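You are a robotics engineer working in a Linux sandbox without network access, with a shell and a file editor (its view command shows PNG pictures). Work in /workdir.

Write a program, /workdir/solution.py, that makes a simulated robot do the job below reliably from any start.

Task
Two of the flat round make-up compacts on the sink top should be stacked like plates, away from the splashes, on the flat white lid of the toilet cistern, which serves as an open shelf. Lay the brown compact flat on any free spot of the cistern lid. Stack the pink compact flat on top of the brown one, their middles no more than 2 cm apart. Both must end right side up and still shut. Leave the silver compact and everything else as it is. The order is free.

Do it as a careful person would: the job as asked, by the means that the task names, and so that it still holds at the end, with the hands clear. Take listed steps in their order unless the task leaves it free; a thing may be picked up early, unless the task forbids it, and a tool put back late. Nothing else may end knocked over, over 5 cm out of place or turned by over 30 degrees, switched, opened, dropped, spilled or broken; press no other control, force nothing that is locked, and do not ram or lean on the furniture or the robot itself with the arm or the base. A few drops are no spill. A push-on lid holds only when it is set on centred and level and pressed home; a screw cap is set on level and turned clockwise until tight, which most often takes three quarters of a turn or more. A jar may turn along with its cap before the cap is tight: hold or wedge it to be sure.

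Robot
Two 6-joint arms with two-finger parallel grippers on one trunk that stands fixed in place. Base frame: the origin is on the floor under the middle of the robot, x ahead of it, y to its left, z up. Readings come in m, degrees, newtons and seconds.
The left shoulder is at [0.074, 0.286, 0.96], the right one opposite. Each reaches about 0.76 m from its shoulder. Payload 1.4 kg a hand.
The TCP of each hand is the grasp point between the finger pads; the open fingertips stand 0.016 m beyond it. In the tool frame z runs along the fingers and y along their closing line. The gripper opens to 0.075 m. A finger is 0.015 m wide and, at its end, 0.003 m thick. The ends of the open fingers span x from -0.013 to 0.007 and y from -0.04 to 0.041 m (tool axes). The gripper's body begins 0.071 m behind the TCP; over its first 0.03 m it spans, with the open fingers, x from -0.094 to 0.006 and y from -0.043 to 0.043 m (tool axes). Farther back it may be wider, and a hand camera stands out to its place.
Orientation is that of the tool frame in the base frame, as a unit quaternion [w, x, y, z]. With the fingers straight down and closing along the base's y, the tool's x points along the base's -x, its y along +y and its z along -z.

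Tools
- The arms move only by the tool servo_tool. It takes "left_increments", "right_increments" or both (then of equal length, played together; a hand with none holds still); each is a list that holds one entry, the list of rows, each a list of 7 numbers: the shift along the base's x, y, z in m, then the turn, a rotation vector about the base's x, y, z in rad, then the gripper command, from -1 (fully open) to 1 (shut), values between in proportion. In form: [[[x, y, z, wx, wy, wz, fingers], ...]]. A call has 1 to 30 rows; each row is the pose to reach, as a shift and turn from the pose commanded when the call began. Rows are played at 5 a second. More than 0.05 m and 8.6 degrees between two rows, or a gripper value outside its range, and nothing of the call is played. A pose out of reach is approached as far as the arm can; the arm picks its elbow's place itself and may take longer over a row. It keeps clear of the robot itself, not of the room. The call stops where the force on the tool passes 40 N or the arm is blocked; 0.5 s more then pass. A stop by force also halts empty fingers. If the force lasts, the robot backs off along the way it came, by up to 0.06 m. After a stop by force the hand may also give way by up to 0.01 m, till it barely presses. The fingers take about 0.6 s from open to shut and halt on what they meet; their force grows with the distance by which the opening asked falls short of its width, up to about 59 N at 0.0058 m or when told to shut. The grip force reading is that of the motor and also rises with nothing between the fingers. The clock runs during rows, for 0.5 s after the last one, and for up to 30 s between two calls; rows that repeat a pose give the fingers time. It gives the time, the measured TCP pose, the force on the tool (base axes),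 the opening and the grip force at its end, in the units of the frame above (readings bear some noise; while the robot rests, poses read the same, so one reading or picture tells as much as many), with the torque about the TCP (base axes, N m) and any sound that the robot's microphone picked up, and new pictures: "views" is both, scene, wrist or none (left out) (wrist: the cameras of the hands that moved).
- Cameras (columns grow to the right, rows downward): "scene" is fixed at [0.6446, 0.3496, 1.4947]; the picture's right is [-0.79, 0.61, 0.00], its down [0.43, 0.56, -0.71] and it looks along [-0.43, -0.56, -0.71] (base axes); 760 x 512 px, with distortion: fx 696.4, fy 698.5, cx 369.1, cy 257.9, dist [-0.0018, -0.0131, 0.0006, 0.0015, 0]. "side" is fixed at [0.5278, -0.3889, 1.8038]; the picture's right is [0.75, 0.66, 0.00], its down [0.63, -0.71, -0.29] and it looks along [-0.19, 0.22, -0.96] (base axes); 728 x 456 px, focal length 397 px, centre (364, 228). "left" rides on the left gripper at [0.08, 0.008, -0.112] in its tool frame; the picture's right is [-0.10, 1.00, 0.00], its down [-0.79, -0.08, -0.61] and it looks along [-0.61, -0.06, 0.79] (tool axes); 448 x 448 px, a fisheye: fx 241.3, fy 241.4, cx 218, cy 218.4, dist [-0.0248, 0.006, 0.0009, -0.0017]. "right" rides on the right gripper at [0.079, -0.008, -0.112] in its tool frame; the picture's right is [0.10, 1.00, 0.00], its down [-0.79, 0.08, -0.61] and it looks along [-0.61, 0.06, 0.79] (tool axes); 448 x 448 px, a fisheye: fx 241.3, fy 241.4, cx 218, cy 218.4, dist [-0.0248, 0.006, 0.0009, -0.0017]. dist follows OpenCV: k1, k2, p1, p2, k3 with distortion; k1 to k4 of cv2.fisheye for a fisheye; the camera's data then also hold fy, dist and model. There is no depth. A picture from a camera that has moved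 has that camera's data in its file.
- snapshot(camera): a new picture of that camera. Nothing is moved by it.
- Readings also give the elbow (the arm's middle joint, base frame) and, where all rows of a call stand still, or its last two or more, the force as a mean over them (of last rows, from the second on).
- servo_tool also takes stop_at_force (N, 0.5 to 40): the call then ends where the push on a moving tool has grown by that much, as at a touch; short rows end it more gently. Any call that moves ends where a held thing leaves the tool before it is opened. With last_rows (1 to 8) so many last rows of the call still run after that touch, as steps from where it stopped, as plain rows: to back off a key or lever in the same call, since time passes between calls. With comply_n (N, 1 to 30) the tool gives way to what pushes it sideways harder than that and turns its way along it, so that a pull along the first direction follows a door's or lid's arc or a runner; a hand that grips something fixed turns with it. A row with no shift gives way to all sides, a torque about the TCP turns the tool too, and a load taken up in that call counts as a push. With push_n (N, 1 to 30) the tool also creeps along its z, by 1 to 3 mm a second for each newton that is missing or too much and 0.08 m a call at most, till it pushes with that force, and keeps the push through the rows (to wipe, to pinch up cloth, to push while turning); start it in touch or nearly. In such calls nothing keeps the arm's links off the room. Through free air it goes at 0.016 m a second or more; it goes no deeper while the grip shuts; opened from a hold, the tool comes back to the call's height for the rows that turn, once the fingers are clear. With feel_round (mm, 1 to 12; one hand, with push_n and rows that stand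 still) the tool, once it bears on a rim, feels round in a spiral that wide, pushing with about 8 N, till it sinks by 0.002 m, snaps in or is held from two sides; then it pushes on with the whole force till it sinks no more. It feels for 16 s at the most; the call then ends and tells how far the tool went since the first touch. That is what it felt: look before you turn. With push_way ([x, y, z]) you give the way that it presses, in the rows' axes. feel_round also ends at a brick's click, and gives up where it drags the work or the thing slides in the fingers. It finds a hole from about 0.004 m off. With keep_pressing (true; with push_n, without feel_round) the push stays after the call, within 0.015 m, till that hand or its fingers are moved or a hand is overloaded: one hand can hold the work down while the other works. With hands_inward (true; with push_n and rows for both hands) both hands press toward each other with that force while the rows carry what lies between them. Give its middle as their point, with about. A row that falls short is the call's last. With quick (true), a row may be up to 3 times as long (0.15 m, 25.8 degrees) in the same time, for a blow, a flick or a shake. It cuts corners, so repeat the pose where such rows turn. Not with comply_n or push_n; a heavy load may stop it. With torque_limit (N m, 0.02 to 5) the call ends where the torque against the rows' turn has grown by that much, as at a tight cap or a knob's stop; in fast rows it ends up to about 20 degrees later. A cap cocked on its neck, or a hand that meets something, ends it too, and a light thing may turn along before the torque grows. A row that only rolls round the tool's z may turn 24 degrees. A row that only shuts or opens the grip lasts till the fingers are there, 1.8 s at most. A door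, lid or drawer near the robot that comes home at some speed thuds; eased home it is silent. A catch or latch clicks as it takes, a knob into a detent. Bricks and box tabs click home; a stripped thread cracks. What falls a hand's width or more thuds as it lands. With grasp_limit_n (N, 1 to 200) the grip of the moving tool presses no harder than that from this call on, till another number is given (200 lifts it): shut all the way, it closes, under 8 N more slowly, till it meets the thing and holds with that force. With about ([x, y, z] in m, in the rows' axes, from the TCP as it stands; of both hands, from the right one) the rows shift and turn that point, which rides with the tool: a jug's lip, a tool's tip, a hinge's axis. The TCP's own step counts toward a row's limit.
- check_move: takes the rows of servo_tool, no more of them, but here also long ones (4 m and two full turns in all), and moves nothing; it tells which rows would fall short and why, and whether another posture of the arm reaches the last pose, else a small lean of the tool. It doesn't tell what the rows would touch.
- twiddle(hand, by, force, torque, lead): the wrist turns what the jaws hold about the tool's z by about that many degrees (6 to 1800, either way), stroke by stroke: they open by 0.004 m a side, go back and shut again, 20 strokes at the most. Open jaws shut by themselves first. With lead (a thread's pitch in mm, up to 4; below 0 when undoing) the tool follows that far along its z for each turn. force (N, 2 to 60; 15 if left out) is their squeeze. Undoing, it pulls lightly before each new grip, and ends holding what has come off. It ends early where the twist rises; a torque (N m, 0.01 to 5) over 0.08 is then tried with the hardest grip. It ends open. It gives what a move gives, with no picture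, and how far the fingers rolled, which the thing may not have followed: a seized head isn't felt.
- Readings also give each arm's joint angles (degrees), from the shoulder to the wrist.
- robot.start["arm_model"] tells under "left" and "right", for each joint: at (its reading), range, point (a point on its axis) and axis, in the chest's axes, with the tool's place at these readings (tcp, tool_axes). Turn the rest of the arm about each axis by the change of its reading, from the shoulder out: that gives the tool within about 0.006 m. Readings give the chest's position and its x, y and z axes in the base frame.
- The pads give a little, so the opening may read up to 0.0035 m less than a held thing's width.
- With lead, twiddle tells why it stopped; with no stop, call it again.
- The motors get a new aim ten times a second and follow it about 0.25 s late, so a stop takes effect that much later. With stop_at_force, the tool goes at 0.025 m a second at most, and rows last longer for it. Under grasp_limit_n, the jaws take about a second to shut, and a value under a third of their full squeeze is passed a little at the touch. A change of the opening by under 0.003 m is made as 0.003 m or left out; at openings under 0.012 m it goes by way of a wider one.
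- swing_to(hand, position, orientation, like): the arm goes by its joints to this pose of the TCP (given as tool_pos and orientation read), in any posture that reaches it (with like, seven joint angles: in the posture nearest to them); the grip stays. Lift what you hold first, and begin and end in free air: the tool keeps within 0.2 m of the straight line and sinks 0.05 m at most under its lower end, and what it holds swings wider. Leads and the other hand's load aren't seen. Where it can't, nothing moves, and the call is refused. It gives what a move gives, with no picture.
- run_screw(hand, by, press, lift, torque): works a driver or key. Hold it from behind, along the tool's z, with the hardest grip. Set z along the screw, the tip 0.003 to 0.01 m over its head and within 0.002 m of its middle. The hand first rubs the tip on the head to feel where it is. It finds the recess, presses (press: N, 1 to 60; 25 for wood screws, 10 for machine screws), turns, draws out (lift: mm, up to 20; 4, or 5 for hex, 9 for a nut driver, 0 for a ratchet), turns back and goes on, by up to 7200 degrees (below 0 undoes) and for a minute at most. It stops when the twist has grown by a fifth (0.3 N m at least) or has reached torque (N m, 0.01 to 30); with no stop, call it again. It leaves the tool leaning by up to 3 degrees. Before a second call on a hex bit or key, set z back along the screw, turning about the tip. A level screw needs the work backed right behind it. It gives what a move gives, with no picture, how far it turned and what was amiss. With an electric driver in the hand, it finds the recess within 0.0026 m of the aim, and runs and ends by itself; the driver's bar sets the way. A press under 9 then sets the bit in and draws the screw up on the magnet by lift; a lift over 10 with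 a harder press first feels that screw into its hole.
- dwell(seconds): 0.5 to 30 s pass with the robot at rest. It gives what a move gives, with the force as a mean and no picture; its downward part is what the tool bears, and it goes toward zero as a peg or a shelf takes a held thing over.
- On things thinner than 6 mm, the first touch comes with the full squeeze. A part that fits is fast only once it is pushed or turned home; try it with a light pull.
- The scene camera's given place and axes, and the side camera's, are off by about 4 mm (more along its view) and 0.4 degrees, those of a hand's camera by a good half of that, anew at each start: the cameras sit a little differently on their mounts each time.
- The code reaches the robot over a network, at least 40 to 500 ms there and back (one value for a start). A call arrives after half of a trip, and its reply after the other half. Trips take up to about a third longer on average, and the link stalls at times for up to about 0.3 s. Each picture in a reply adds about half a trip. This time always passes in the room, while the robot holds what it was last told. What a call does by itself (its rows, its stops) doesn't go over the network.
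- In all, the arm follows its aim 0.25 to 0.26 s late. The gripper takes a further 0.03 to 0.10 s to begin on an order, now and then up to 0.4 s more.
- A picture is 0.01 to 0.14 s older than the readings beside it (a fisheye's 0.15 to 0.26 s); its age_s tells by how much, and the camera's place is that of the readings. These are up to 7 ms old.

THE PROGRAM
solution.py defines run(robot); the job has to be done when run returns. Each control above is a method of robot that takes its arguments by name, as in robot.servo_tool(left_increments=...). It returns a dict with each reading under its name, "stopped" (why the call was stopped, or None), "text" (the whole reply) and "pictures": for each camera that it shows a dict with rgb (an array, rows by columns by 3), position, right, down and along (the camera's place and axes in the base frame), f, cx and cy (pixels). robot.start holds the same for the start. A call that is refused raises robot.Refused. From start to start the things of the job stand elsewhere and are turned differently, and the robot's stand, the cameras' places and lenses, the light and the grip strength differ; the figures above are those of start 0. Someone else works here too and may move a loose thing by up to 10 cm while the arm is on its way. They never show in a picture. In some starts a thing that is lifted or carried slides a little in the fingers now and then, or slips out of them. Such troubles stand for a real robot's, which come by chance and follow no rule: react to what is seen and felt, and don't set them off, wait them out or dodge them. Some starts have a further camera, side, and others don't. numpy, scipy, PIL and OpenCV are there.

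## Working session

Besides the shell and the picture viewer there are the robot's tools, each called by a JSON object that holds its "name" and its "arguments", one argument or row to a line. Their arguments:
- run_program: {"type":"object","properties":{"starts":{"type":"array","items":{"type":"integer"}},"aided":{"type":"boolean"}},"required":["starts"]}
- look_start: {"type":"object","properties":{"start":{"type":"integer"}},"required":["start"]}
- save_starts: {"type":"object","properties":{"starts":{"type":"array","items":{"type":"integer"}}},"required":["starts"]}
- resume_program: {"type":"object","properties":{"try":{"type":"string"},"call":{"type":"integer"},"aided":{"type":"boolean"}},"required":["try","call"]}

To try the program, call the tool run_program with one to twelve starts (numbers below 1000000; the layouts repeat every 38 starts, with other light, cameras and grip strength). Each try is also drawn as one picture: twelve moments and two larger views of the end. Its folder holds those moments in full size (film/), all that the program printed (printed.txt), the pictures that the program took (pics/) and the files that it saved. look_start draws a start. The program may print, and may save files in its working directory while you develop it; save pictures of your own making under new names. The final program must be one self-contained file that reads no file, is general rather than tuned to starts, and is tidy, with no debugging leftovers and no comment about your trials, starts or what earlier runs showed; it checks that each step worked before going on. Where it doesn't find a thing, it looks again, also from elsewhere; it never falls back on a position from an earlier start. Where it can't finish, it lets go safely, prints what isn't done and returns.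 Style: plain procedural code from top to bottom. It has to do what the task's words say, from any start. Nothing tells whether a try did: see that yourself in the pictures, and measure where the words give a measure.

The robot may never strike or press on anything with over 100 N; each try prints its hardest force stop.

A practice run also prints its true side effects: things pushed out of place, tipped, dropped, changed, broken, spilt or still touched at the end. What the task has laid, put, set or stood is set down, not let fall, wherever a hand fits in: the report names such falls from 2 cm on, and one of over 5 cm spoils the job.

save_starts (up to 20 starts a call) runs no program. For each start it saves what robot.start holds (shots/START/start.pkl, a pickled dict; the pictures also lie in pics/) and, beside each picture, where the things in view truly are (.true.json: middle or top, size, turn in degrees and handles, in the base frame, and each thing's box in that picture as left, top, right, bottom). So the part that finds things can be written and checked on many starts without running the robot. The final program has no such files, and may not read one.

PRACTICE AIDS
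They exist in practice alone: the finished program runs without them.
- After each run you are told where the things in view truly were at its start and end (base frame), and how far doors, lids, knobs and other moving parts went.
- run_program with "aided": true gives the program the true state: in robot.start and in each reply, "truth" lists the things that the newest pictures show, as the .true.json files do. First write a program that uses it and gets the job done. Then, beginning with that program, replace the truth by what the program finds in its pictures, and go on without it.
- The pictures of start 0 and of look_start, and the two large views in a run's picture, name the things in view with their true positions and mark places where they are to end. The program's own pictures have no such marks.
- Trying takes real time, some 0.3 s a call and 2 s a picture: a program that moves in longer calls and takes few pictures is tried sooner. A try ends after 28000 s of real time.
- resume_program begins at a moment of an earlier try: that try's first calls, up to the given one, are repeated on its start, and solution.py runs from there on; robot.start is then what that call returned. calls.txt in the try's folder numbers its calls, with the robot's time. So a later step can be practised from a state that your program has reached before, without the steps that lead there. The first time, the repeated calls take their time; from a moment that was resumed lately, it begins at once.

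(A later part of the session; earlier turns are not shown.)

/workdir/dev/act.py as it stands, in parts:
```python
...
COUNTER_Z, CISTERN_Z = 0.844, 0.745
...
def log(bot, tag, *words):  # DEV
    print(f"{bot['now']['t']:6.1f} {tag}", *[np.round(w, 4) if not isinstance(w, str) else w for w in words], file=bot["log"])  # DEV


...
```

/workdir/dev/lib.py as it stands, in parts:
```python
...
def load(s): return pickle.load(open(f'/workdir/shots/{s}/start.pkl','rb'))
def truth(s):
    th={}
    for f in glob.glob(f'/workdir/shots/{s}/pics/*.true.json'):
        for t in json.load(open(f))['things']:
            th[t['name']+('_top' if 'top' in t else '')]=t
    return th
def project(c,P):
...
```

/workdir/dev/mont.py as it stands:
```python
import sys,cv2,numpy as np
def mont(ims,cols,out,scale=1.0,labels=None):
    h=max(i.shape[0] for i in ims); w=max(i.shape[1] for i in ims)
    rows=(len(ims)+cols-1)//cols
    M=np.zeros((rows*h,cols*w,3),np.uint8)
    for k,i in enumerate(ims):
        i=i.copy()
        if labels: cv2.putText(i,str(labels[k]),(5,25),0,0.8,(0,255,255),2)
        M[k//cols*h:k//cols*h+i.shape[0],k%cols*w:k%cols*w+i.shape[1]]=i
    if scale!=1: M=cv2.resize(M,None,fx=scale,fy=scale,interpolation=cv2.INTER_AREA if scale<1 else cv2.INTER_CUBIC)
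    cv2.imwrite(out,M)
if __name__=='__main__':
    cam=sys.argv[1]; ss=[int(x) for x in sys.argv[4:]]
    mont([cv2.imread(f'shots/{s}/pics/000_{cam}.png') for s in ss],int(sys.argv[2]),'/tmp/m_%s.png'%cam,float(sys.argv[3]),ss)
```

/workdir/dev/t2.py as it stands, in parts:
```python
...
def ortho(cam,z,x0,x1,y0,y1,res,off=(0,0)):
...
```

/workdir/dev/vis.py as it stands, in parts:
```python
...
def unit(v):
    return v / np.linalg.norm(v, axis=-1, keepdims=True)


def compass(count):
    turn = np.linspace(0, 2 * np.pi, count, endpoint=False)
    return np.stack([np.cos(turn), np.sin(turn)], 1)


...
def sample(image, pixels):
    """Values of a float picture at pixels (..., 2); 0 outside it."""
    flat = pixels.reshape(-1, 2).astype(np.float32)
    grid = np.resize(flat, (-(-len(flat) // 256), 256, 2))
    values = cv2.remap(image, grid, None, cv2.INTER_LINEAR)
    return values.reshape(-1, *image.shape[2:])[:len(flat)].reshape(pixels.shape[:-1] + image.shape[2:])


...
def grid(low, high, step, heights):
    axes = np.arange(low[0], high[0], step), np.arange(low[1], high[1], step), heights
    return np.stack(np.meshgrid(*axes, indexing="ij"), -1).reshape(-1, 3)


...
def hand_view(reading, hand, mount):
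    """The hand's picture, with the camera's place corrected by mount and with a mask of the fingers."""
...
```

View /tmp/m.png

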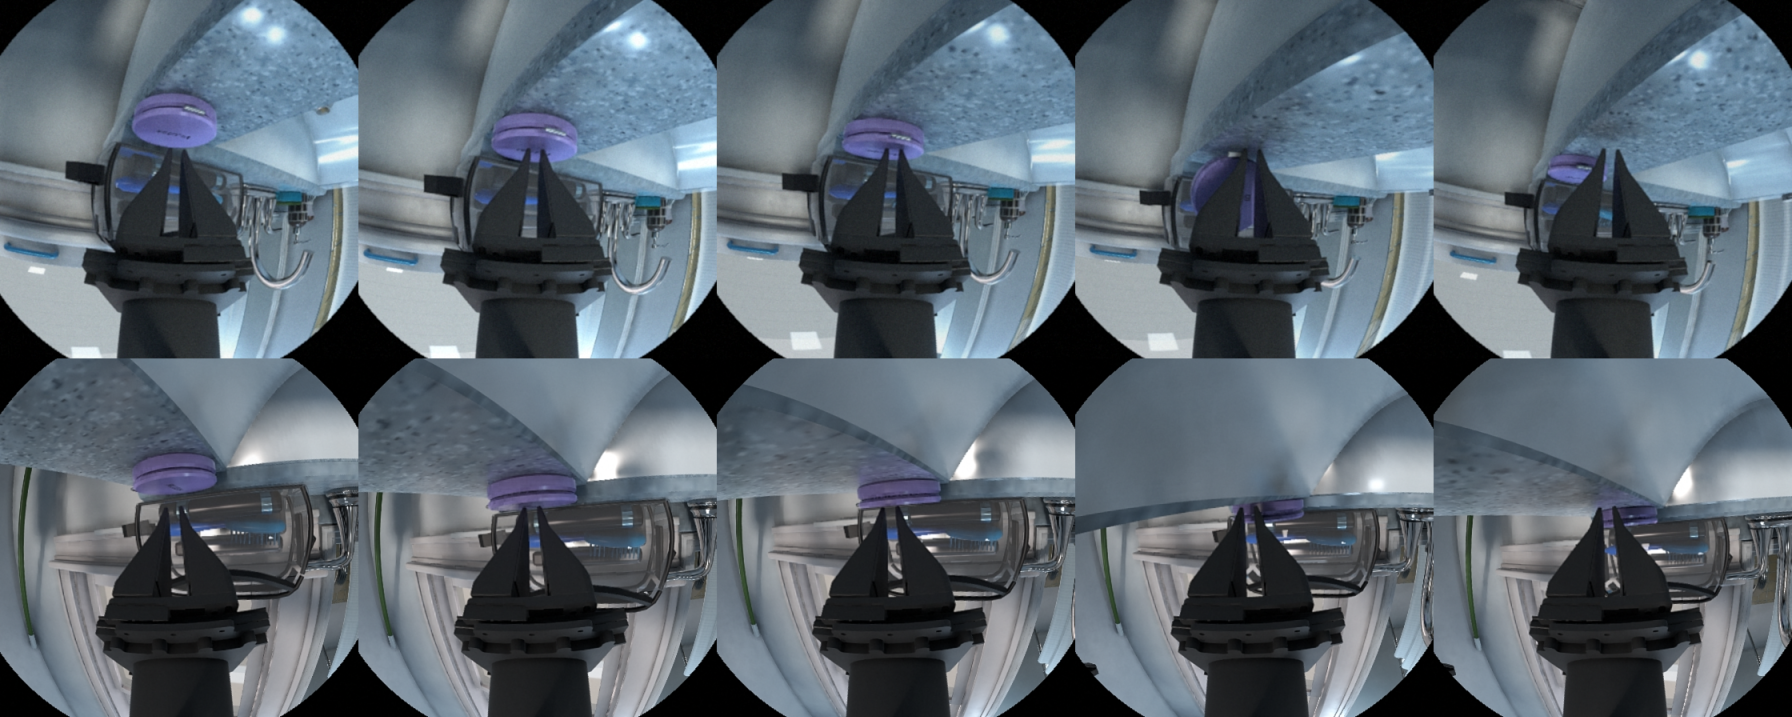

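```bash
cd /workdir && python3 -c "
import sys; sys.path.insert(0,'dev')
from lib import *
s=load(0)
import pprint
am=s['arm_model']
pprint.pprint(am['right'],width=200)
print(s.keys())
"; cat dev/lib.py; cat runs/006_start2/printed.txt | tail; cat runs/006_start2/calls.txt | tail -20
```

```text
{'at': [12.0, 7.84, 0.0, 88.99, 82.91, 89.6, 11.87],
 'axis': [[0.0, 0.0, 1.0], [-0.208, 0.9781, 0.0], [0.0, 0.0, 0.0], [-0.208, 0.9781, 0.0], [-0.208, 0.9781, 0.0], [-0.9781, -0.208, -0.0044], [0.0029, 0.0077, -1.0]],
 'point': [[0.06, -0.3, -0.0409], [0.0796, -0.2958, 0.0], [0.0796, -0.2958, 0.0], [0.1148, -0.2883, 0.2615], [0.3597, -0.2363, 0.292], [0.3987, -0.228, 0.2181], [0.3601, -0.2359, 0.1827]],
 'range': [[-148.0, 173.0], [-88.0, 118.0], [0.0, 0.0], [2.0, 175.0], [-88.0, 88.0], [2.0, 178.0], [-118.0, 118.0]],
 'slides': [False, False, False, False, False, False, False],
 'tcp': [0.3165, -0.235, 0.0515],
 'tool_axes': [[-1.0, -0.0024, -0.0029], [-0.0024, 1.0, 0.0077], [0.0029, 0.0077, -1.0]]}
dict_keys(['stopped', 'text', 't', 'left_tool_pos', 'left_orientation', 'left_contact_force', 'left_moment', 'left_width', 'left_finger_force', 'left_joint angles', 'left_elbow', 'right_tool_pos', 'right_orientation', 'right_contact_force', 'right_moment', 'right_width', 'right_finger_force', 'right_joint angles', 'right_elbow', 'chest position', 'chest axes', 'pictures', 'arm_model'])
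import pickle,json,glob,os,numpy as np,cv2
from scipy.spatial.transform import Rotation as Rot
def load(s): return pickle.load(open(f'/workdir/shots/{s}/start.pkl','rb'))
def truth(s):
    th={}
    for f in glob.glob(f'/workdir/shots/{s}/pics/*.true.json'):
        for t in json.load(open(f))['things']:
            th[t['name']+('_top' if 'top' in t else '')]=t
    return th
def project(c,P):
    P=np.atleast_2d(np.asarray(P,float))-np.array(c['position'])
    x,y,z=P@np.array(c['right']),P@np.array(c['down']),P@np.array(c['along'])
    fy=c.get('fy',c['f'])
    if c.get('model')=='fisheye':
        r=np.hypot(x,y)+1e-12; t=np.arctan2(r,z); k=c['dist']
        td=t*(1+k[0]*t**2+k[1]*t**4+k[2]*t**6+k[3]*t**8)
        u,v=x/r*td,y/r*td
    else:
        u,v=x/z,y/z
        if 'dist' in c:
            k1,k2,p1,p2,k3=c['dist']; r2=u*u+v*v; g=1+k1*r2+k2*r2**2+k3*r2**3
            u,v=u*g+2*p1*u*v+p2*(r2+2*u*u),v*g+p1*(r2+2*v*v)+2*p2*u*v
    return np.stack([c['f']*u+c['cx'],fy*v+c['cy']],1)
25 39.0 s servo_tool
26 40.7 s servo_tool
27 42.7 s servo_tool
28 45.1 s servo_tool
29 48.1 s servo_tool
30 49.3 s servo_tool
31 50.4 s servo_tool
32 51.2 s servo_tool
33 52.6 s servo_tool
34 53.4 s servo_tool
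35 57.5 s servo_tool
36 58.9 s servo_tool
37 60.0 s servo_tool
38 60.8 s servo_tool
39 62.1 s servo_tool
40 63.2 s servo_tool
41 65.0 s servo_tool
42 67.0 s servo_tool
43 69.0 s servo_tool
44 70.4 s servo_tool
```

View /workdir/runs/006_start2/film.png

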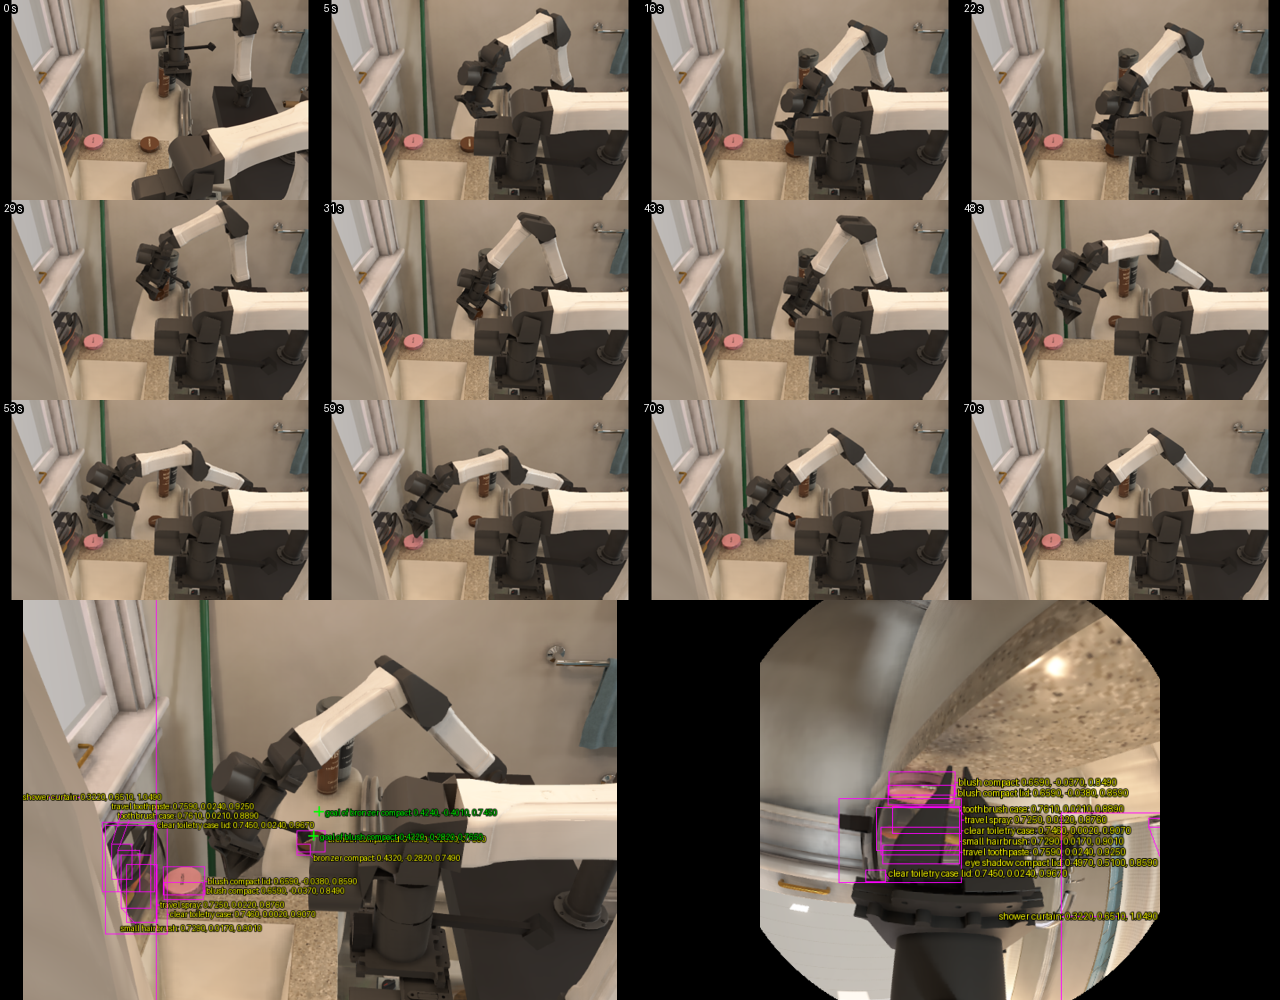

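```bash
cd /workdir
cat dev/t2.py; python3 - <<'E'
import sys; sys.path.insert(0,'dev')
from lib import *
t=truth(0)
for k,v in t.items(): print(k,{a:b for a,b in v.items() if a not in('name','box')})
E
```

```text
import sys; sys.path.insert(0,'dev')
from lib import *
from mont import mont
def ortho(cam,z,x0,x1,y0,y1,res,off=(0,0)):
    xs=np.arange(x1,x0,-res); ys=np.arange(y1,y0,-res)
    X,Y=np.meshgrid(xs,ys,indexing='ij')
    uv=project(cam,np.stack([X.ravel()+off[0],Y.ravel()+off[1],np.full(X.size,z)],1)).astype(np.float32).reshape(*X.shape,2)
    im=cv2.remap(cam['rgb'],uv[...,0],uv[...,1],cv2.INTER_CUBIC)[...,::-1].copy()
    for x in np.arange(np.ceil(x0*10)/10,x1,.1):
        r=int((x1-x)/res); cv2.line(im,(0,r),(im.shape[1],r),(255,0,0),1); cv2.putText(im,'%.1f'%x,(2,r-2),0,.5,(0,255,255),1)
    for y in np.arange(np.ceil(y0*10)/10,y1,.1):
        r=int((y1-y)/res); cv2.line(im,(r,0),(r,im.shape[0]),(255,0,0),1); cv2.putText(im,'%.1f'%y,(r+2,im.shape[0]-4),0,.5,(0,255,255),1)
    return im
if __name__=='__main__':
    ims=[]
    for s,c,z in((3,'scene',.844),(9,'scene',.844),(3,'scene',.745),(5,'side',.745)):
        th=truth(s); d=load(s); off=np.array(th['cistern lid_top']['top'][:2])-[0.374,-0.401]
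        if z>.8: ims.append(ortho(d['pictures'][c],z,.25,.85,-.25,.62,.001,off))
        else: ims.append(ortho(d['pictures'][c],z,.1,.7,-.75,.12,.001,off))
    mont(ims,2,'/tmp/a.png')
bronzer compact {'centre': [0.357, 0.008, 0.849], 'size': [0.07, 0.07, 0.011], 'yaw': 89.0, 'tilt': 0, 'foot_top_z': [0.844, 0.855]}
cistern lid_top {'top': [0.374, -0.401, 0.745], 'size': [0.44, 0.17], 'yaw': -94.0}
blush compact {'centre': [0.455, 0.011, 0.849], 'size': [0.07, 0.07, 0.011], 'yaw': -76.0, 'tilt': 0, 'foot_top_z': [0.844, 0.855]}
bronzer compact lid {'centre': [0.357, 0.008, 0.859], 'handles': [[0.394, 0.008, 0.859]], 'moves': 'turns', 'axis': [-0.01, -1.0, 0.0], 'pivot': [0.322, 0.008, 0.856], 'now': -0.0, 'shut_open': [0.0, 115.0]}
blush compact lid {'centre': [0.455, 0.011, 0.859], 'handles': [[0.419, 0.002, 0.859]], 'moves': 'turns', 'axis': [-0.25, 0.97, 0.0], 'pivot': [0.489, 0.02, 0.856], 'now': -0.0, 'shut_open': [0.0, 115.0]}
air freshener can button {'centre': [0.353, -0.507, 0.968], 'handles': [[0.353, -0.507, 0.973]], 'moves': 'slides', 'axis': [0.0, 0.0, -1.0], 'now': -0.0, 'shut_open': [0.0, 0.004]}
air freshener can {'centre': [0.353, -0.507, 0.853], 'size': [0.054, 0.054, 0.218], 'yaw': -135.0, 'tilt': 0, 'foot_top_z': [0.744, 0.963]}
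cistern lid {'centre': [0.374, -0.401, 0.725], 'size': [0.494, 0.216, 0.04], 'yaw': -94.0, 'tilt': 0, 'foot_top_z': [0.705, 0.745]}
flush lever {'centre': [0.287, -0.235, 0.671], 'handles': [[0.276, -0.195, 0.676]], 'moves': 'turns', 'axis': [-1.0, 0.07, 0.0], 'pivot': [0.288, -0.234, 0.672], 'now': -0.0, 'shut_open': [0.0, 28.0]}
wipes canister lid {'centre': [0.332, -0.592, 0.953], 'handles': [[0.292, -0.569, 0.952]], 'moves': 'turns', 'axis': [0.5, 0.87, 0.02], 'pivot': [0.368, -0.613, 0.952], 'now': -0.0, 'shut_open': [0.0, 120.0]}
wipes canister {'centre': [0.337, -0.592, 0.846], 'size': [0.108, 0.108, 0.205], 'yaw': -120.0, 'tilt': 2, 'foot_top_z': [0.741, 0.952]}
small hairbrush {'centre': [0.679, 0.017, 0.901], 'size': [0.16, 0.023, 0.029], 'yaw': -97.0, 'tilt': 34, 'foot_top_z': [0.873, 0.928]}
travel spray {'centre': [0.675, 0.022, 0.876], 'size': [0.142, 0.026, 0.026], 'yaw': -94.0, 'tilt': 15, 'foot_top_z': [0.86, 0.892]}
clear toiletry case lid {'centre': [0.695, 0.024, 0.967], 'handles': [[0.649, 0.025, 0.949]], 'moves': 'turns', 'axis': [0.07, 1.0, 0.0], 'pivot': [0.731, 0.019, 0.957], 'now': -0.0, 'shut_open': [0.0, 95.0]}
toilet lid {'centre': [0.238, -0.403, 0.627], 'handles': [[0.263, -0.405, 0.82]], 'moves': 'turns', 'axis': [0.07, 1.0, 0.0], 'pivot': [0.207, -0.387, 0.432], 'now': 97.5, 'shut_open': [0.0, 98.0]}
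toilet seat {'centre': [0.219, -0.402, 0.626], 'handles': [[0.241, -0.403, 0.819]], 'moves': 'turns', 'axis': [0.07, 1.0, 0.0], 'pivot': [0.207, -0.387, 0.432], 'now': 97.0, 'shut_open': [0.0, 97.0]}
```

```bash
cd /workdir && python3 - <<'E'
import sys; sys.path.insert(0,'dev')
import lib, vis, cv2, numpy as np, pickle
from mont import mont
ims=[]
def crop(cam,P,extra,half=45,z=5):
    im=np.ascontiguousarray(cam['rgb'][:,:,::-1]); c=vis.project(cam,P)
    M=np.array([[z,0,(half-c[0])*z],[0,z,(half-c[1])*z]])
    o=cv2.warpAffine(im,M,(2*half*z,2*half*z),flags=cv2.INTER_CUBIC)
    o=(255*(o/255.)**0.6).astype(np.uint8)
    for a,b,col in extra:
        pa,pb=[tuple(np.round((vis.project(cam,q)-c+half)*z).astype(int)) for q in (a,b)]
        cv2.line(o,pa,pb,col,1)
    return o
for s in (0,1,2,3):
    st=lib.load(s)
    for hand,cn in (('right','scene'),('left','scene')):
        hc=st['pictures'][hand]; P=np.array(hc['position'])
        ex=[(P,P+0.02*np.array(hc['along']),(0,0,255)),(P,P+0.02*np.array(hc['right']),(0,255,0)),(P,P+0.02*np.array(hc['down']),(255,0,0))]
        ims.append(crop(st['pictures'][cn],P,ex))
mont(ims,4,'/tmp/m.png')
E
```

```text
(no output)
```

View /tmp/m.png

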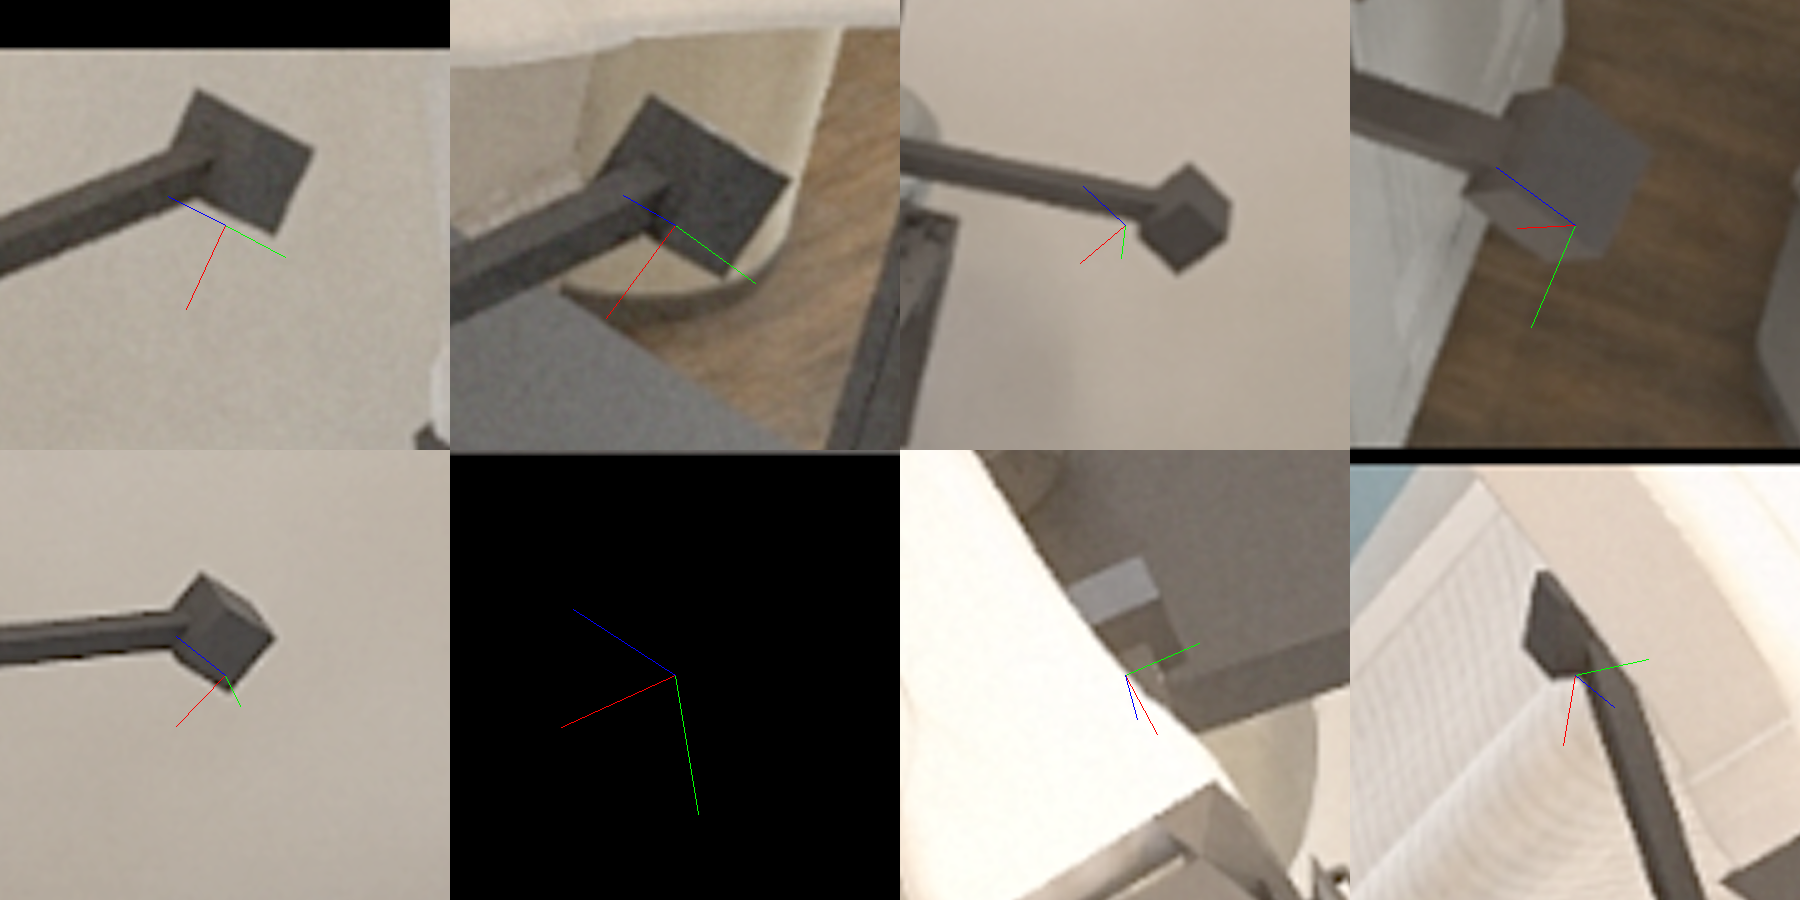

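```bash
cd /workdir; python3 - <<'E'
import sys; sys.path.insert(0,'dev')
from lib import *
from t2 import ortho
from mont import mont
ims=[];lab=[]
for s in (0,1,2,3,4,9):
    th=truth(s); d=load(s); off=np.array(th['cistern lid_top']['top'][:2])-[0.374,-0.401]
    for c in ('scene','side','right'):
        if c in d['pictures']: ims.append(ortho(d['pictures'][c],.745,.15,.6,-.75,0.0,.00125,off))
        else: ims.append(np.zeros((10,10,3),np.uint8))
        lab.append(f'{s} {c}')
mont(ims,3,'/tmp/m.png',0.9,lab)
E
```

```text
(no output)
```

View /tmp/m.png

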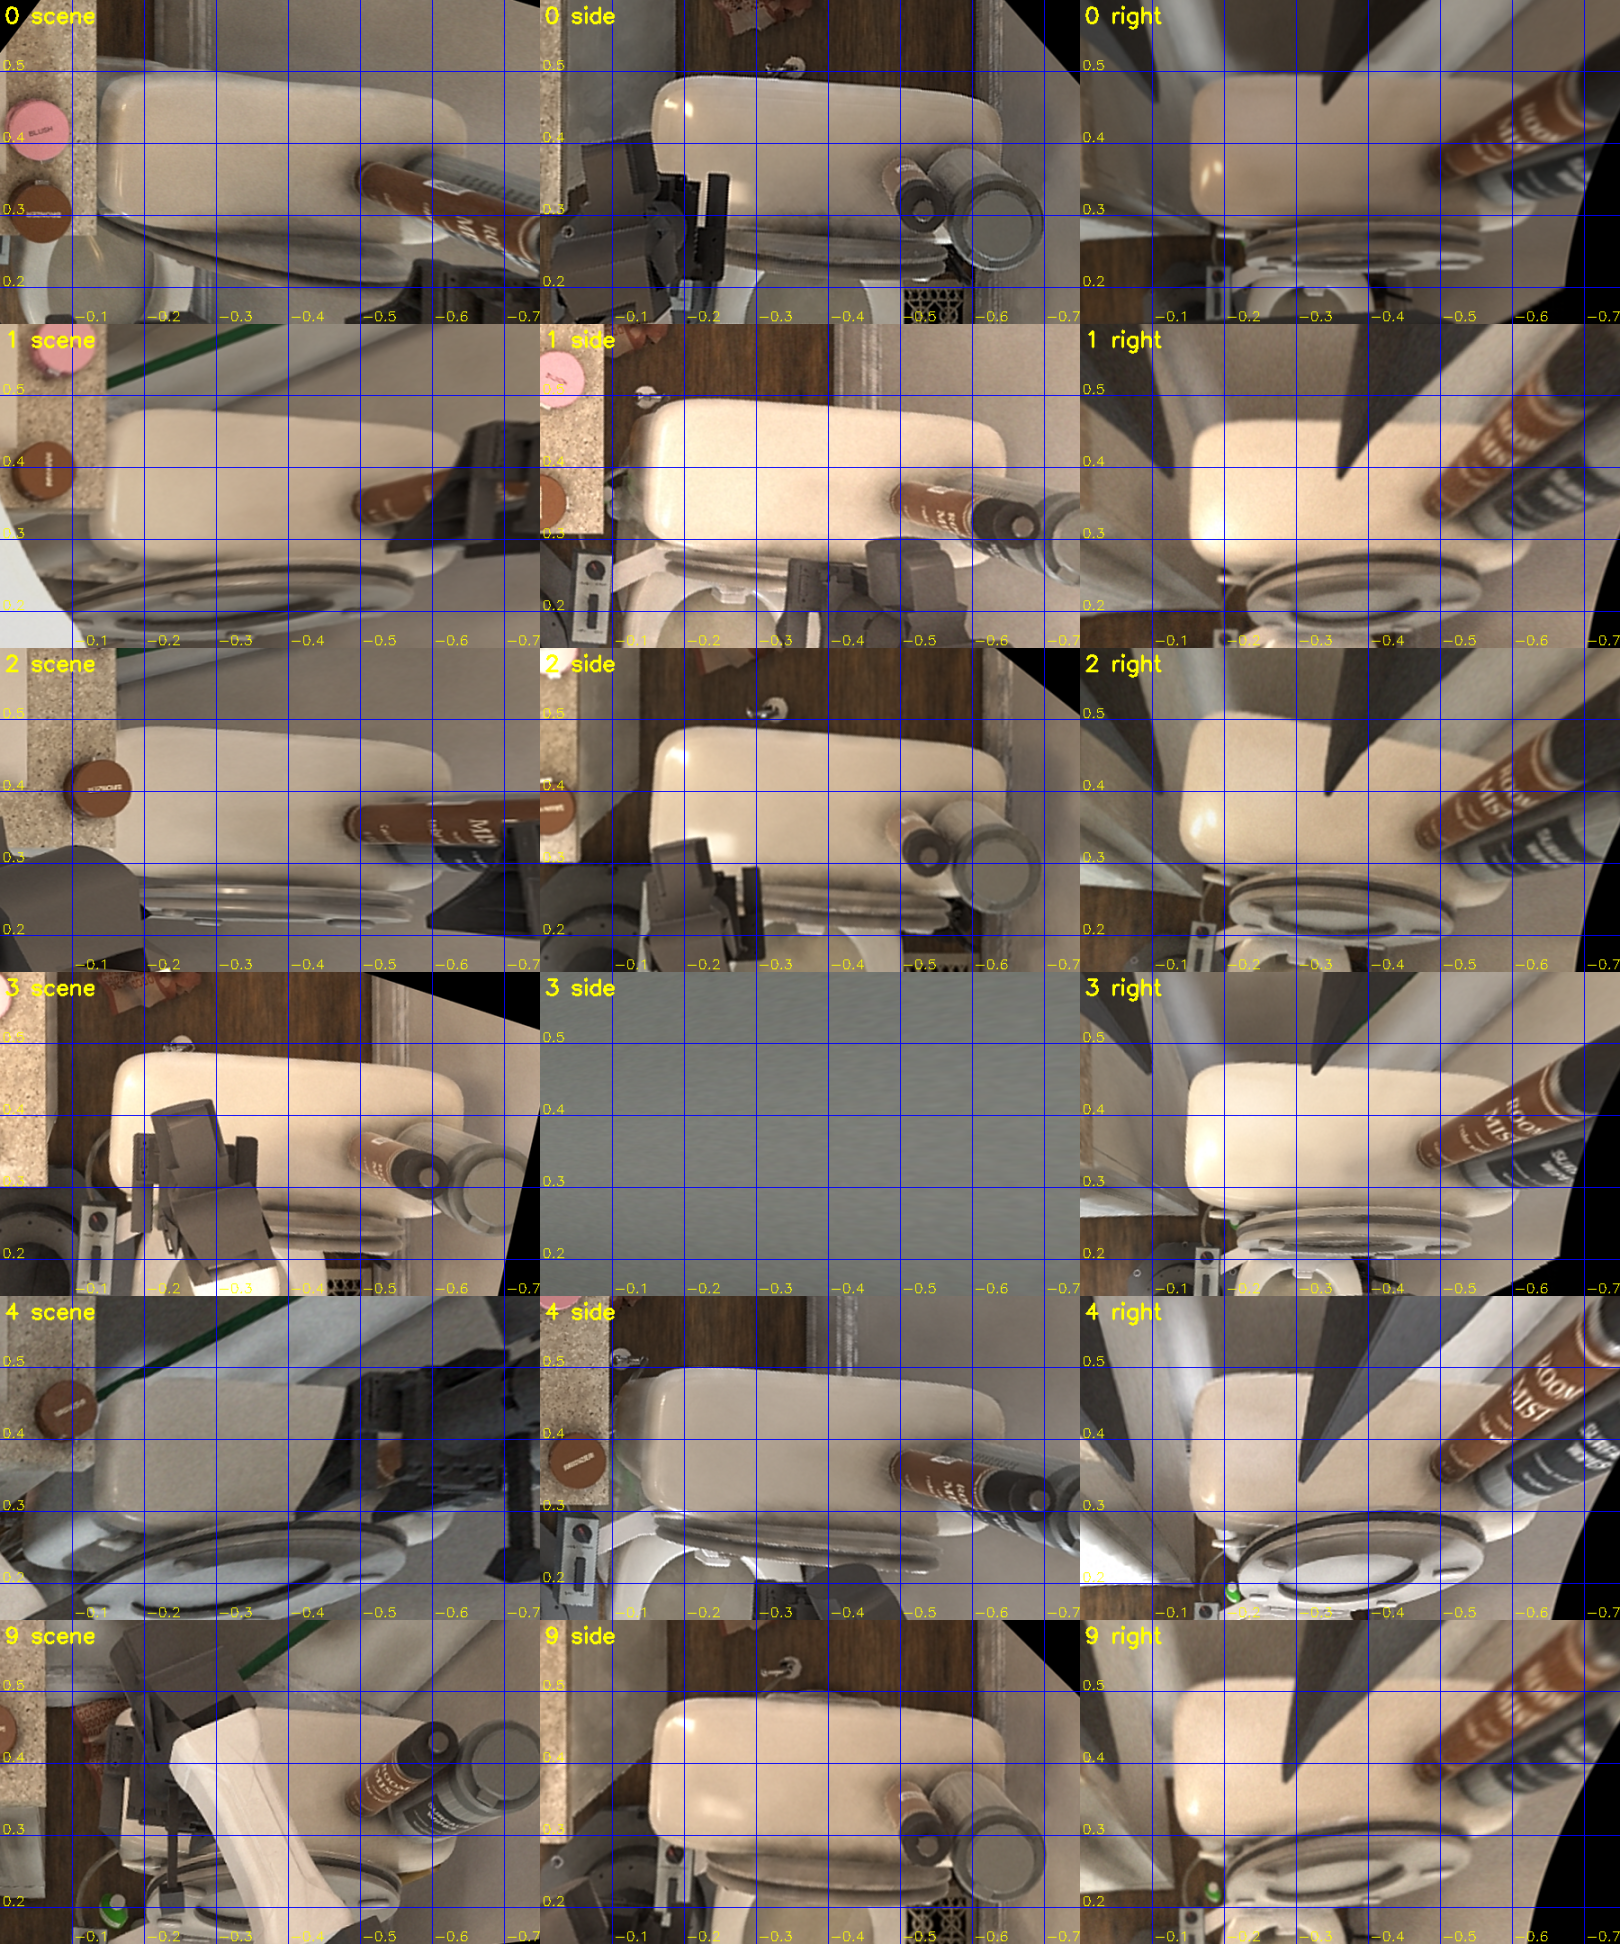

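```bash
cd /workdir && cat > dev/shelf.py <<'E'


def top_view(cam, height):
    """The picture laid flat on a level plane in cells of CELL, as logarithms, and how far it is plain and white there."""
    places = grid((0.0, -1.0), (1.0, 0.2), CELL, [height])
    pixels = project(cam, places).reshape(round(1.0 / CELL), -1, 2)
    picture = cv2.GaussianBlur(cam["rgb"].astype(np.float32), (0, 0), 1.2)
    logs = cv2.GaussianBlur(np.log(sample(picture, pixels) + 8.0), (0, 0), 0.8)
    change = np.abs(np.gradient(logs, axis=(0, 1))).max((0, 3))
    pale = (logs.min(2) > 4.2) & (np.ptp(logs, axis=2) < 0.5)
    return logs, (np.clip(1.5 - change / 0.02, 0, 1) * pale).astype(np.float32)


def at(view, places):
    """Values of a top view at places (..., 2)."""
    return sample(view, (places - [0.0, -1.0])[..., ::-1] / CELL)


def lid_scores(view, centres, yaw):
    """How well the cistern lid's outline, with its short side along yaw, fits a top view at each of the centres."""
    logs, plain = view
    turn = np.array([[np.cos(yaw), np.sin(yaw)], [-np.sin(yaw), np.cos(yaw)]])
    core, out = np.array(CISTERN_SIZE) / 2 - 0.045, compass(48)
    far = out * (1 / np.abs(out / (core + 0.045)).max(1))[:, None]
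    nearest = np.clip(far, -core, core)
    out = unit(far - nearest)
    inner, outer, deep = (centres[:, None] + (nearest + r * out) @ turn for r in (0.037, 0.053, 0.015))
    step = at(logs, inner) - at(logs, outer)
    edge = np.clip(np.maximum(step.mean(2), 0.5 * np.abs(step).max(2)) / 0.15, 0, 1)
    middle = centres[:, None] + grid(-core, core + 0.01, 0.03, [0])[:, :2] @ turn
    return (edge * at(plain, deep)).mean(1) * at(plain, middle).mean(1)


def find_cistern(cams):
    """The middle and the heading of the cistern lid, and how well its outline fits."""
    centres = grid((0.2, -0.65), (0.7, -0.15), 0.01, [0])[:, :2]
    yaws = np.radians(np.arange(-16, 17, 4))
    total = 0
    for cam in cams:
        view = top_view(cam, CISTERN_Z - 0.01)
        scores = np.stack([lid_scores(view, centres, yaw).reshape(50, 50) for yaw in yaws], -1).astype(np.float32)
        if "tcp" in cam:
            scores = (scores + 2 * cv2.dilate(scores, np.ones((5, 5)))) / 3
        total = total + scores
    cell, k = np.unravel_index(total.argmax(), (2500, len(yaws)))
    return centres[cell], yaws[k], total.max()
E
cat > dev/t10.py <<'E'
import sys,time; sys.path.insert(0,'dev')
import lib
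exec(open('dev/vis.py').read()); CELL=0.005; CISTERN_Z=.745; CISTERN_SIZE=(.216,.494)
exec(open('dev/shelf.py').read())
E_={}
for s in range(58):
    d=lib.load(s); t=np.array(lib.truth(s)['cistern lid_top']['top'][:2])
    cams={k:v for k,v in d['pictures'].items() if k in('scene','side')}
    cams['right']=hand_view(d,'right',np.zeros(3))
    out=f'{s:2d} '
    for name,cs in [(k,[v]) for k,v in cams.items()]+[('all',list(cams.values()))]:
        t0=time.time(); c,y,q=find_cistern(cs)
        out+=f'| {name} {(c-t)[0]*1000:4.0f} {(c-t)[1]*1000:4.0f} {np.degrees(y):3.0f} q{q:.2f} '
    print(out, round(time.time()-t0,2))
E
python3 dev/t10.py
```

```text
 0 | scene  126 -239 -16 q0.54 | side    6   11  -4 q0.20 | right   36  151   4 q0.35 | all   16  131  -4 q0.76  0.66
 1 | scene   -4    1  -4 q0.43 | side   16   11  -4 q0.43 | right   -4  171   4 q0.23 | all   -4    1  -4 q0.91  0.66
 2 | scene  136 -129  12 q0.49 | side    6   11  -4 q0.29 | right   46  161  -8 q0.31 | all   16  111  -4 q0.83  0.65
 3 | scene    6   11  -4 q0.21 | side  -44  211   0 q0.09 | right    6  161  -4 q0.34 | all    6  161   0 q0.53  0.6
 4 | scene   26  131   4 q0.28 | side  196 -279   4 q0.42 | right   36   91   4 q0.30 | all   26  101   4 q0.87  0.62
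 5 | scene   16   -9  -4 q0.46 | side    6    1  -4 q0.38 | right   -4  161  -4 q0.24 | all    6    1  -4 q0.94  0.63
 6 | scene  166 -149  12 q0.41 | side  206 -299  16 q0.29 | right   16   91   4 q0.28 | all   26   91   4 q0.79  0.65
 7 | scene  176 -189   0 q0.44 | side    6   11  -4 q0.33 | right  216   61  -4 q0.28 | all   -4    1  -4 q0.83  0.63
 8 | scene  146 -109  12 q0.44 | side    6    1  -4 q0.33 | right   16  161   0 q0.33 | all   16  161   0 q0.86  0.63
 9 | scene  196 -169  -8 q0.19 | side    6    1  -4 q0.36 | right   56  121   4 q0.32 | all    6   11  -4 q0.53  0.63
10 | scene  156 -149  12 q0.42 | side    6   -9  -4 q0.22 | right  -14  141   0 q0.21 | all    6    1  -4 q0.69  0.6
11 | scene  156 -229  16 q0.57 | side    6    1  -4 q0.22 | right   16  161  -4 q0.33 | all   16  121  -4 q0.81  0.59
12 | scene    6   31  -4 q0.40 | side    6   -9  -4 q0.36 | right   26  151   0 q0.29 | all    6   -9  -4 q0.86  0.6
13 | scene    6   -9  -4 q0.43 | side    6   -9  -8 q0.34 | right   -4  141   0 q0.22 | all    6   -9  -4 q0.91  0.61
14 | scene  166 -199   8 q0.37 | side    6   -9  -4 q0.26 | right   56  161   4 q0.35 | all   -4   -9  -4 q0.62  0.61
15 | scene   16  111  -4 q0.36 | side  206  -19  -4 q0.16 | right   26  151   0 q0.39 | all   16  161   0 q0.71  0.57
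16 | scene  136 -129  12 q0.44 | side  266  241  12 q0.20 | right    6  131   0 q0.26 | all   16  151   0 q0.63  0.58
17 | scene  206 -189  -8 q0.45 | side    6    1  -4 q0.36 | right   36   81   8 q0.26 | all    6    1  -4 q0.90  0.58
18 | scene    6   -9  -4 q0.37 | side    6   11  -4 q0.31 | right  -34  121   0 q0.19 | all    6   -9  -4 q0.81  0.6
19 | scene  196 -229   4 q0.42 | side   16  -59 -12 q0.19 | right   36  141   0 q0.42 | all   16    1  -4 q0.86  0.62
20 | scene  166 -249  12 q0.57 | side    6  -89  -4 q0.23 | right   16  161  -4 q0.33 | all   26  141  -4 q0.76  0.61
21 | scene   16  -19  -4 q0.40 | side    6    1  -4 q0.34 | right   36   61   4 q0.27 | all   16  111  -4 q0.79  0.63
22 | scene   26  151  -4 q0.39 | side    6   -9  -4 q0.38 | right   26   71   4 q0.24 | all   16   71   0 q0.88  0.61
23 | scene  116  -39  12 q0.49 | side  226  211  12 q0.30 | right    6  151   0 q0.25 | all   26  181  -4 q0.75  0.61
24 | scene    6  131  -4 q0.41 | side    6  -29  -4 q0.28 | right   46  171  -4 q0.34 | all    6    1  -8 q0.82  0.63
25 | scene  186 -209   8 q0.41 | side    6    1  -4 q0.22 | right   46  171  -4 q0.31 | all   16   81  -4 q0.72  0.61
26 | scene  186 -169  16 q0.34 | side    6   11  -4 q0.21 | right   16  161  -4 q0.24 | all   16  161  -4 q0.70  0.63
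27 | scene    6   -9  -4 q0.49 | side    6  -69  -4 q0.16 | right    6  131   0 q0.28 | all    6   -9  -4 q0.79  0.65
28 | scene  166 -249  12 q0.49 | side    6  -89  -4 q0.25 | right   26  151   0 q0.37 | all    6   -9  -4 q0.83  0.61
29 | scene    6   -9  -4 q0.42 | side   -4   -9  -4 q0.30 | right   46  161   0 q0.31 | all    6   -9  -4 q0.82  0.59
30 | scene  146 -249  16 q0.37 | side    6  -99  -4 q0.25 | right   16  161   0 q0.34 | all   16  161  -4 q0.78  0.62
31 | scene  136 -109  16 q0.43 | side -124 -239   4 q0.26 | right  216   81  -4 q0.22 | all   26  181  -4 q0.57  0.62
32 | scene  166   -9   8 q0.42 | side  156 -199  16 q0.33 | right   26  121   4 q0.30 | all   16  151   0 q0.81  0.63
33 | scene    6   41  -4 q0.42 | side  136 -249  16 q0.49 | right   26  101  -4 q0.26 | all    6   11  -4 q0.92  0.61
34 | scene   16    1  -4 q0.41 | side    6    1  -4 q0.33 | right   36  161  -4 q0.33 | all    6    1  -4 q0.95  0.61
35 | scene  156 -239  16 q0.48 | side    6   21  -4 q0.26 | right    6  141  -4 q0.35 | all   16  111  -4 q0.82  0.62
36 | scene    6   41  -4 q0.37 | side    6   11  -4 q0.21 | right   16  151   4 q0.33 | all   16  161  -4 q0.74  0.61
37 | scene  146 -229   8 q0.55 | side    6  -59  -4 q0.25 | right   26  151   4 q0.38 | all    6  131   4 q0.78  0.62
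38 | scene  166 -209  12 q0.47 | side    6   -9  -4 q0.25 | right   26  141   0 q0.38 | all   16  161   0 q0.77  0.58
39 | scene  126 -129  16 q0.48 | side    6  -19  -4 q0.41 | right   26  121   8 q0.23 | all   16  131   0 q0.92  0.61
40 | scene  156 -159   8 q0.40 | side    6  -19  -4 q0.32 | right   46  161  -8 q0.33 | all    6    1  -8 q0.90  0.63
41 | scene  196 -249   0 q0.40 | side   26  141  -8 q0.20 | right    6  161   0 q0.37 | all    6   -9  -4 q0.79  0.62
42 | scene    6   41  -4 q0.44 | side    6   -9  -4 q0.36 | right   26  151   0 q0.26 | all    6  141   0 q0.88  0.64
43 | scene  156 -239  12 q0.43 | side    6  -79  -4 q0.27 | right   -4  141  -4 q0.22 | all    6    1  -4 q0.71  0.65
44 | scene  146 -229  16 q0.40 | side   16    1  -4 q0.37 | right   16  151   4 q0.25 | all   16    1  -4 q0.85  0.63
45 | scene  146 -179  12 q0.46 | side    6   11  -4 q0.32 | right   26  101   4 q0.28 | all   16  101   4 q0.83  0.63
46 | scene  146 -139  12 q0.47 | side    6  151   0 q0.23 | right    6  141   0 q0.25 | all   16  151   0 q0.78  0.6
47 | scene    6   -9  -4 q0.43 | side   16  -69 -12 q0.16 | right   46  171   4 q0.34 | all    6   -9  -4 q0.64  0.66
48 | scene  146 -249   8 q0.42 | side -214 -269  16 q0.41 | right  -14  131   4 q0.17 | all   16   91  -4 q0.58  0.62
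49 | scene   16  -19  -4 q0.46 | side    6  -99  -4 q0.22 | right   26  161  -8 q0.38 | all   26  141  -4 q0.83  0.65
50 | scene  156 -189  12 q0.41 | side    6    1  -4 q0.31 | right   26  161   4 q0.33 | all    6   -9  -4 q0.89  0.6
51 | scene   26   -9 -12 q0.28 | side  126  221  16 q0.31 | right   -4   71  -4 q0.27 | all   16   61  -4 q0.52  0.6
52 | scene  176 -179  12 q0.40 | side   16    1  -4 q0.40 | right   56  101   4 q0.30 | all   16    1  -4 q0.88  0.65
53 | scene    6   -9  -4 q0.34 | side   -4 -109  -8 q0.27 | right   26  161  -4 q0.41 | all   16  141  -4 q0.81  0.66
54 | scene  186 -199   4 q0.45 | side    6    1  -4 q0.25 | right   16  141   4 q0.25 | all    6   -9  -4 q0.88  0.63
55 | scene  206 -169   0 q0.47 | side    6   11  -4 q0.28 | right   26  161   0 q0.28 | all   26    1  -4 q0.78  0.67
56 | scene  196 -249   4 q0.40 | side   16   91  -4 q0.18 | right  -24   81  -4 q0.22 | all    6   -9  -4 q0.73  0.64
57 | scene   16  -19  -4 q0.40 | side    6  -59  -4 q0.17 | right   36  151   4 q0.34 | all    6  -19  -4 q0.71  0.64
```

```bash
cd /workdir && cat > dev/t11.py <<'E'
import sys,time; sys.path.insert(0,'dev')
import lib
from mont import mont
exec(open('dev/vis.py').read()); CELL=0.005; CISTERN_Z=.745; CISTERN_SIZE=(.216,.494)
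exec(open('dev/shelf.py').read())
ims=[]
for s in (0,2,6,11,31):
    d=lib.load(s)
    for k in ('scene','side','right'):
        logs,plain=top_view(d['pictures'][k],.735)
        a=np.clip(np.exp(logs)-8,0,255).astype(np.uint8)[::-1,::-1,::-1]
        ch=np.sqrt((np.array(np.gradient(logs,axis=(0,1)))**2).sum(0)).max(2)
        b=np.dstack([np.clip(ch/0.06,0,1)*255,plain*120,np.clip(ch/0.06,0,1)*255]).astype(np.uint8)[::-1,::-1]
        ims+=[np.ascontiguousarray(a[30:180,:200]),np.ascontiguousarray(b[30:180,:200])]
mont(ims,6,'/tmp/m.png',1.55)
E
python3 dev/t11.py
```

```text
(no output)
```

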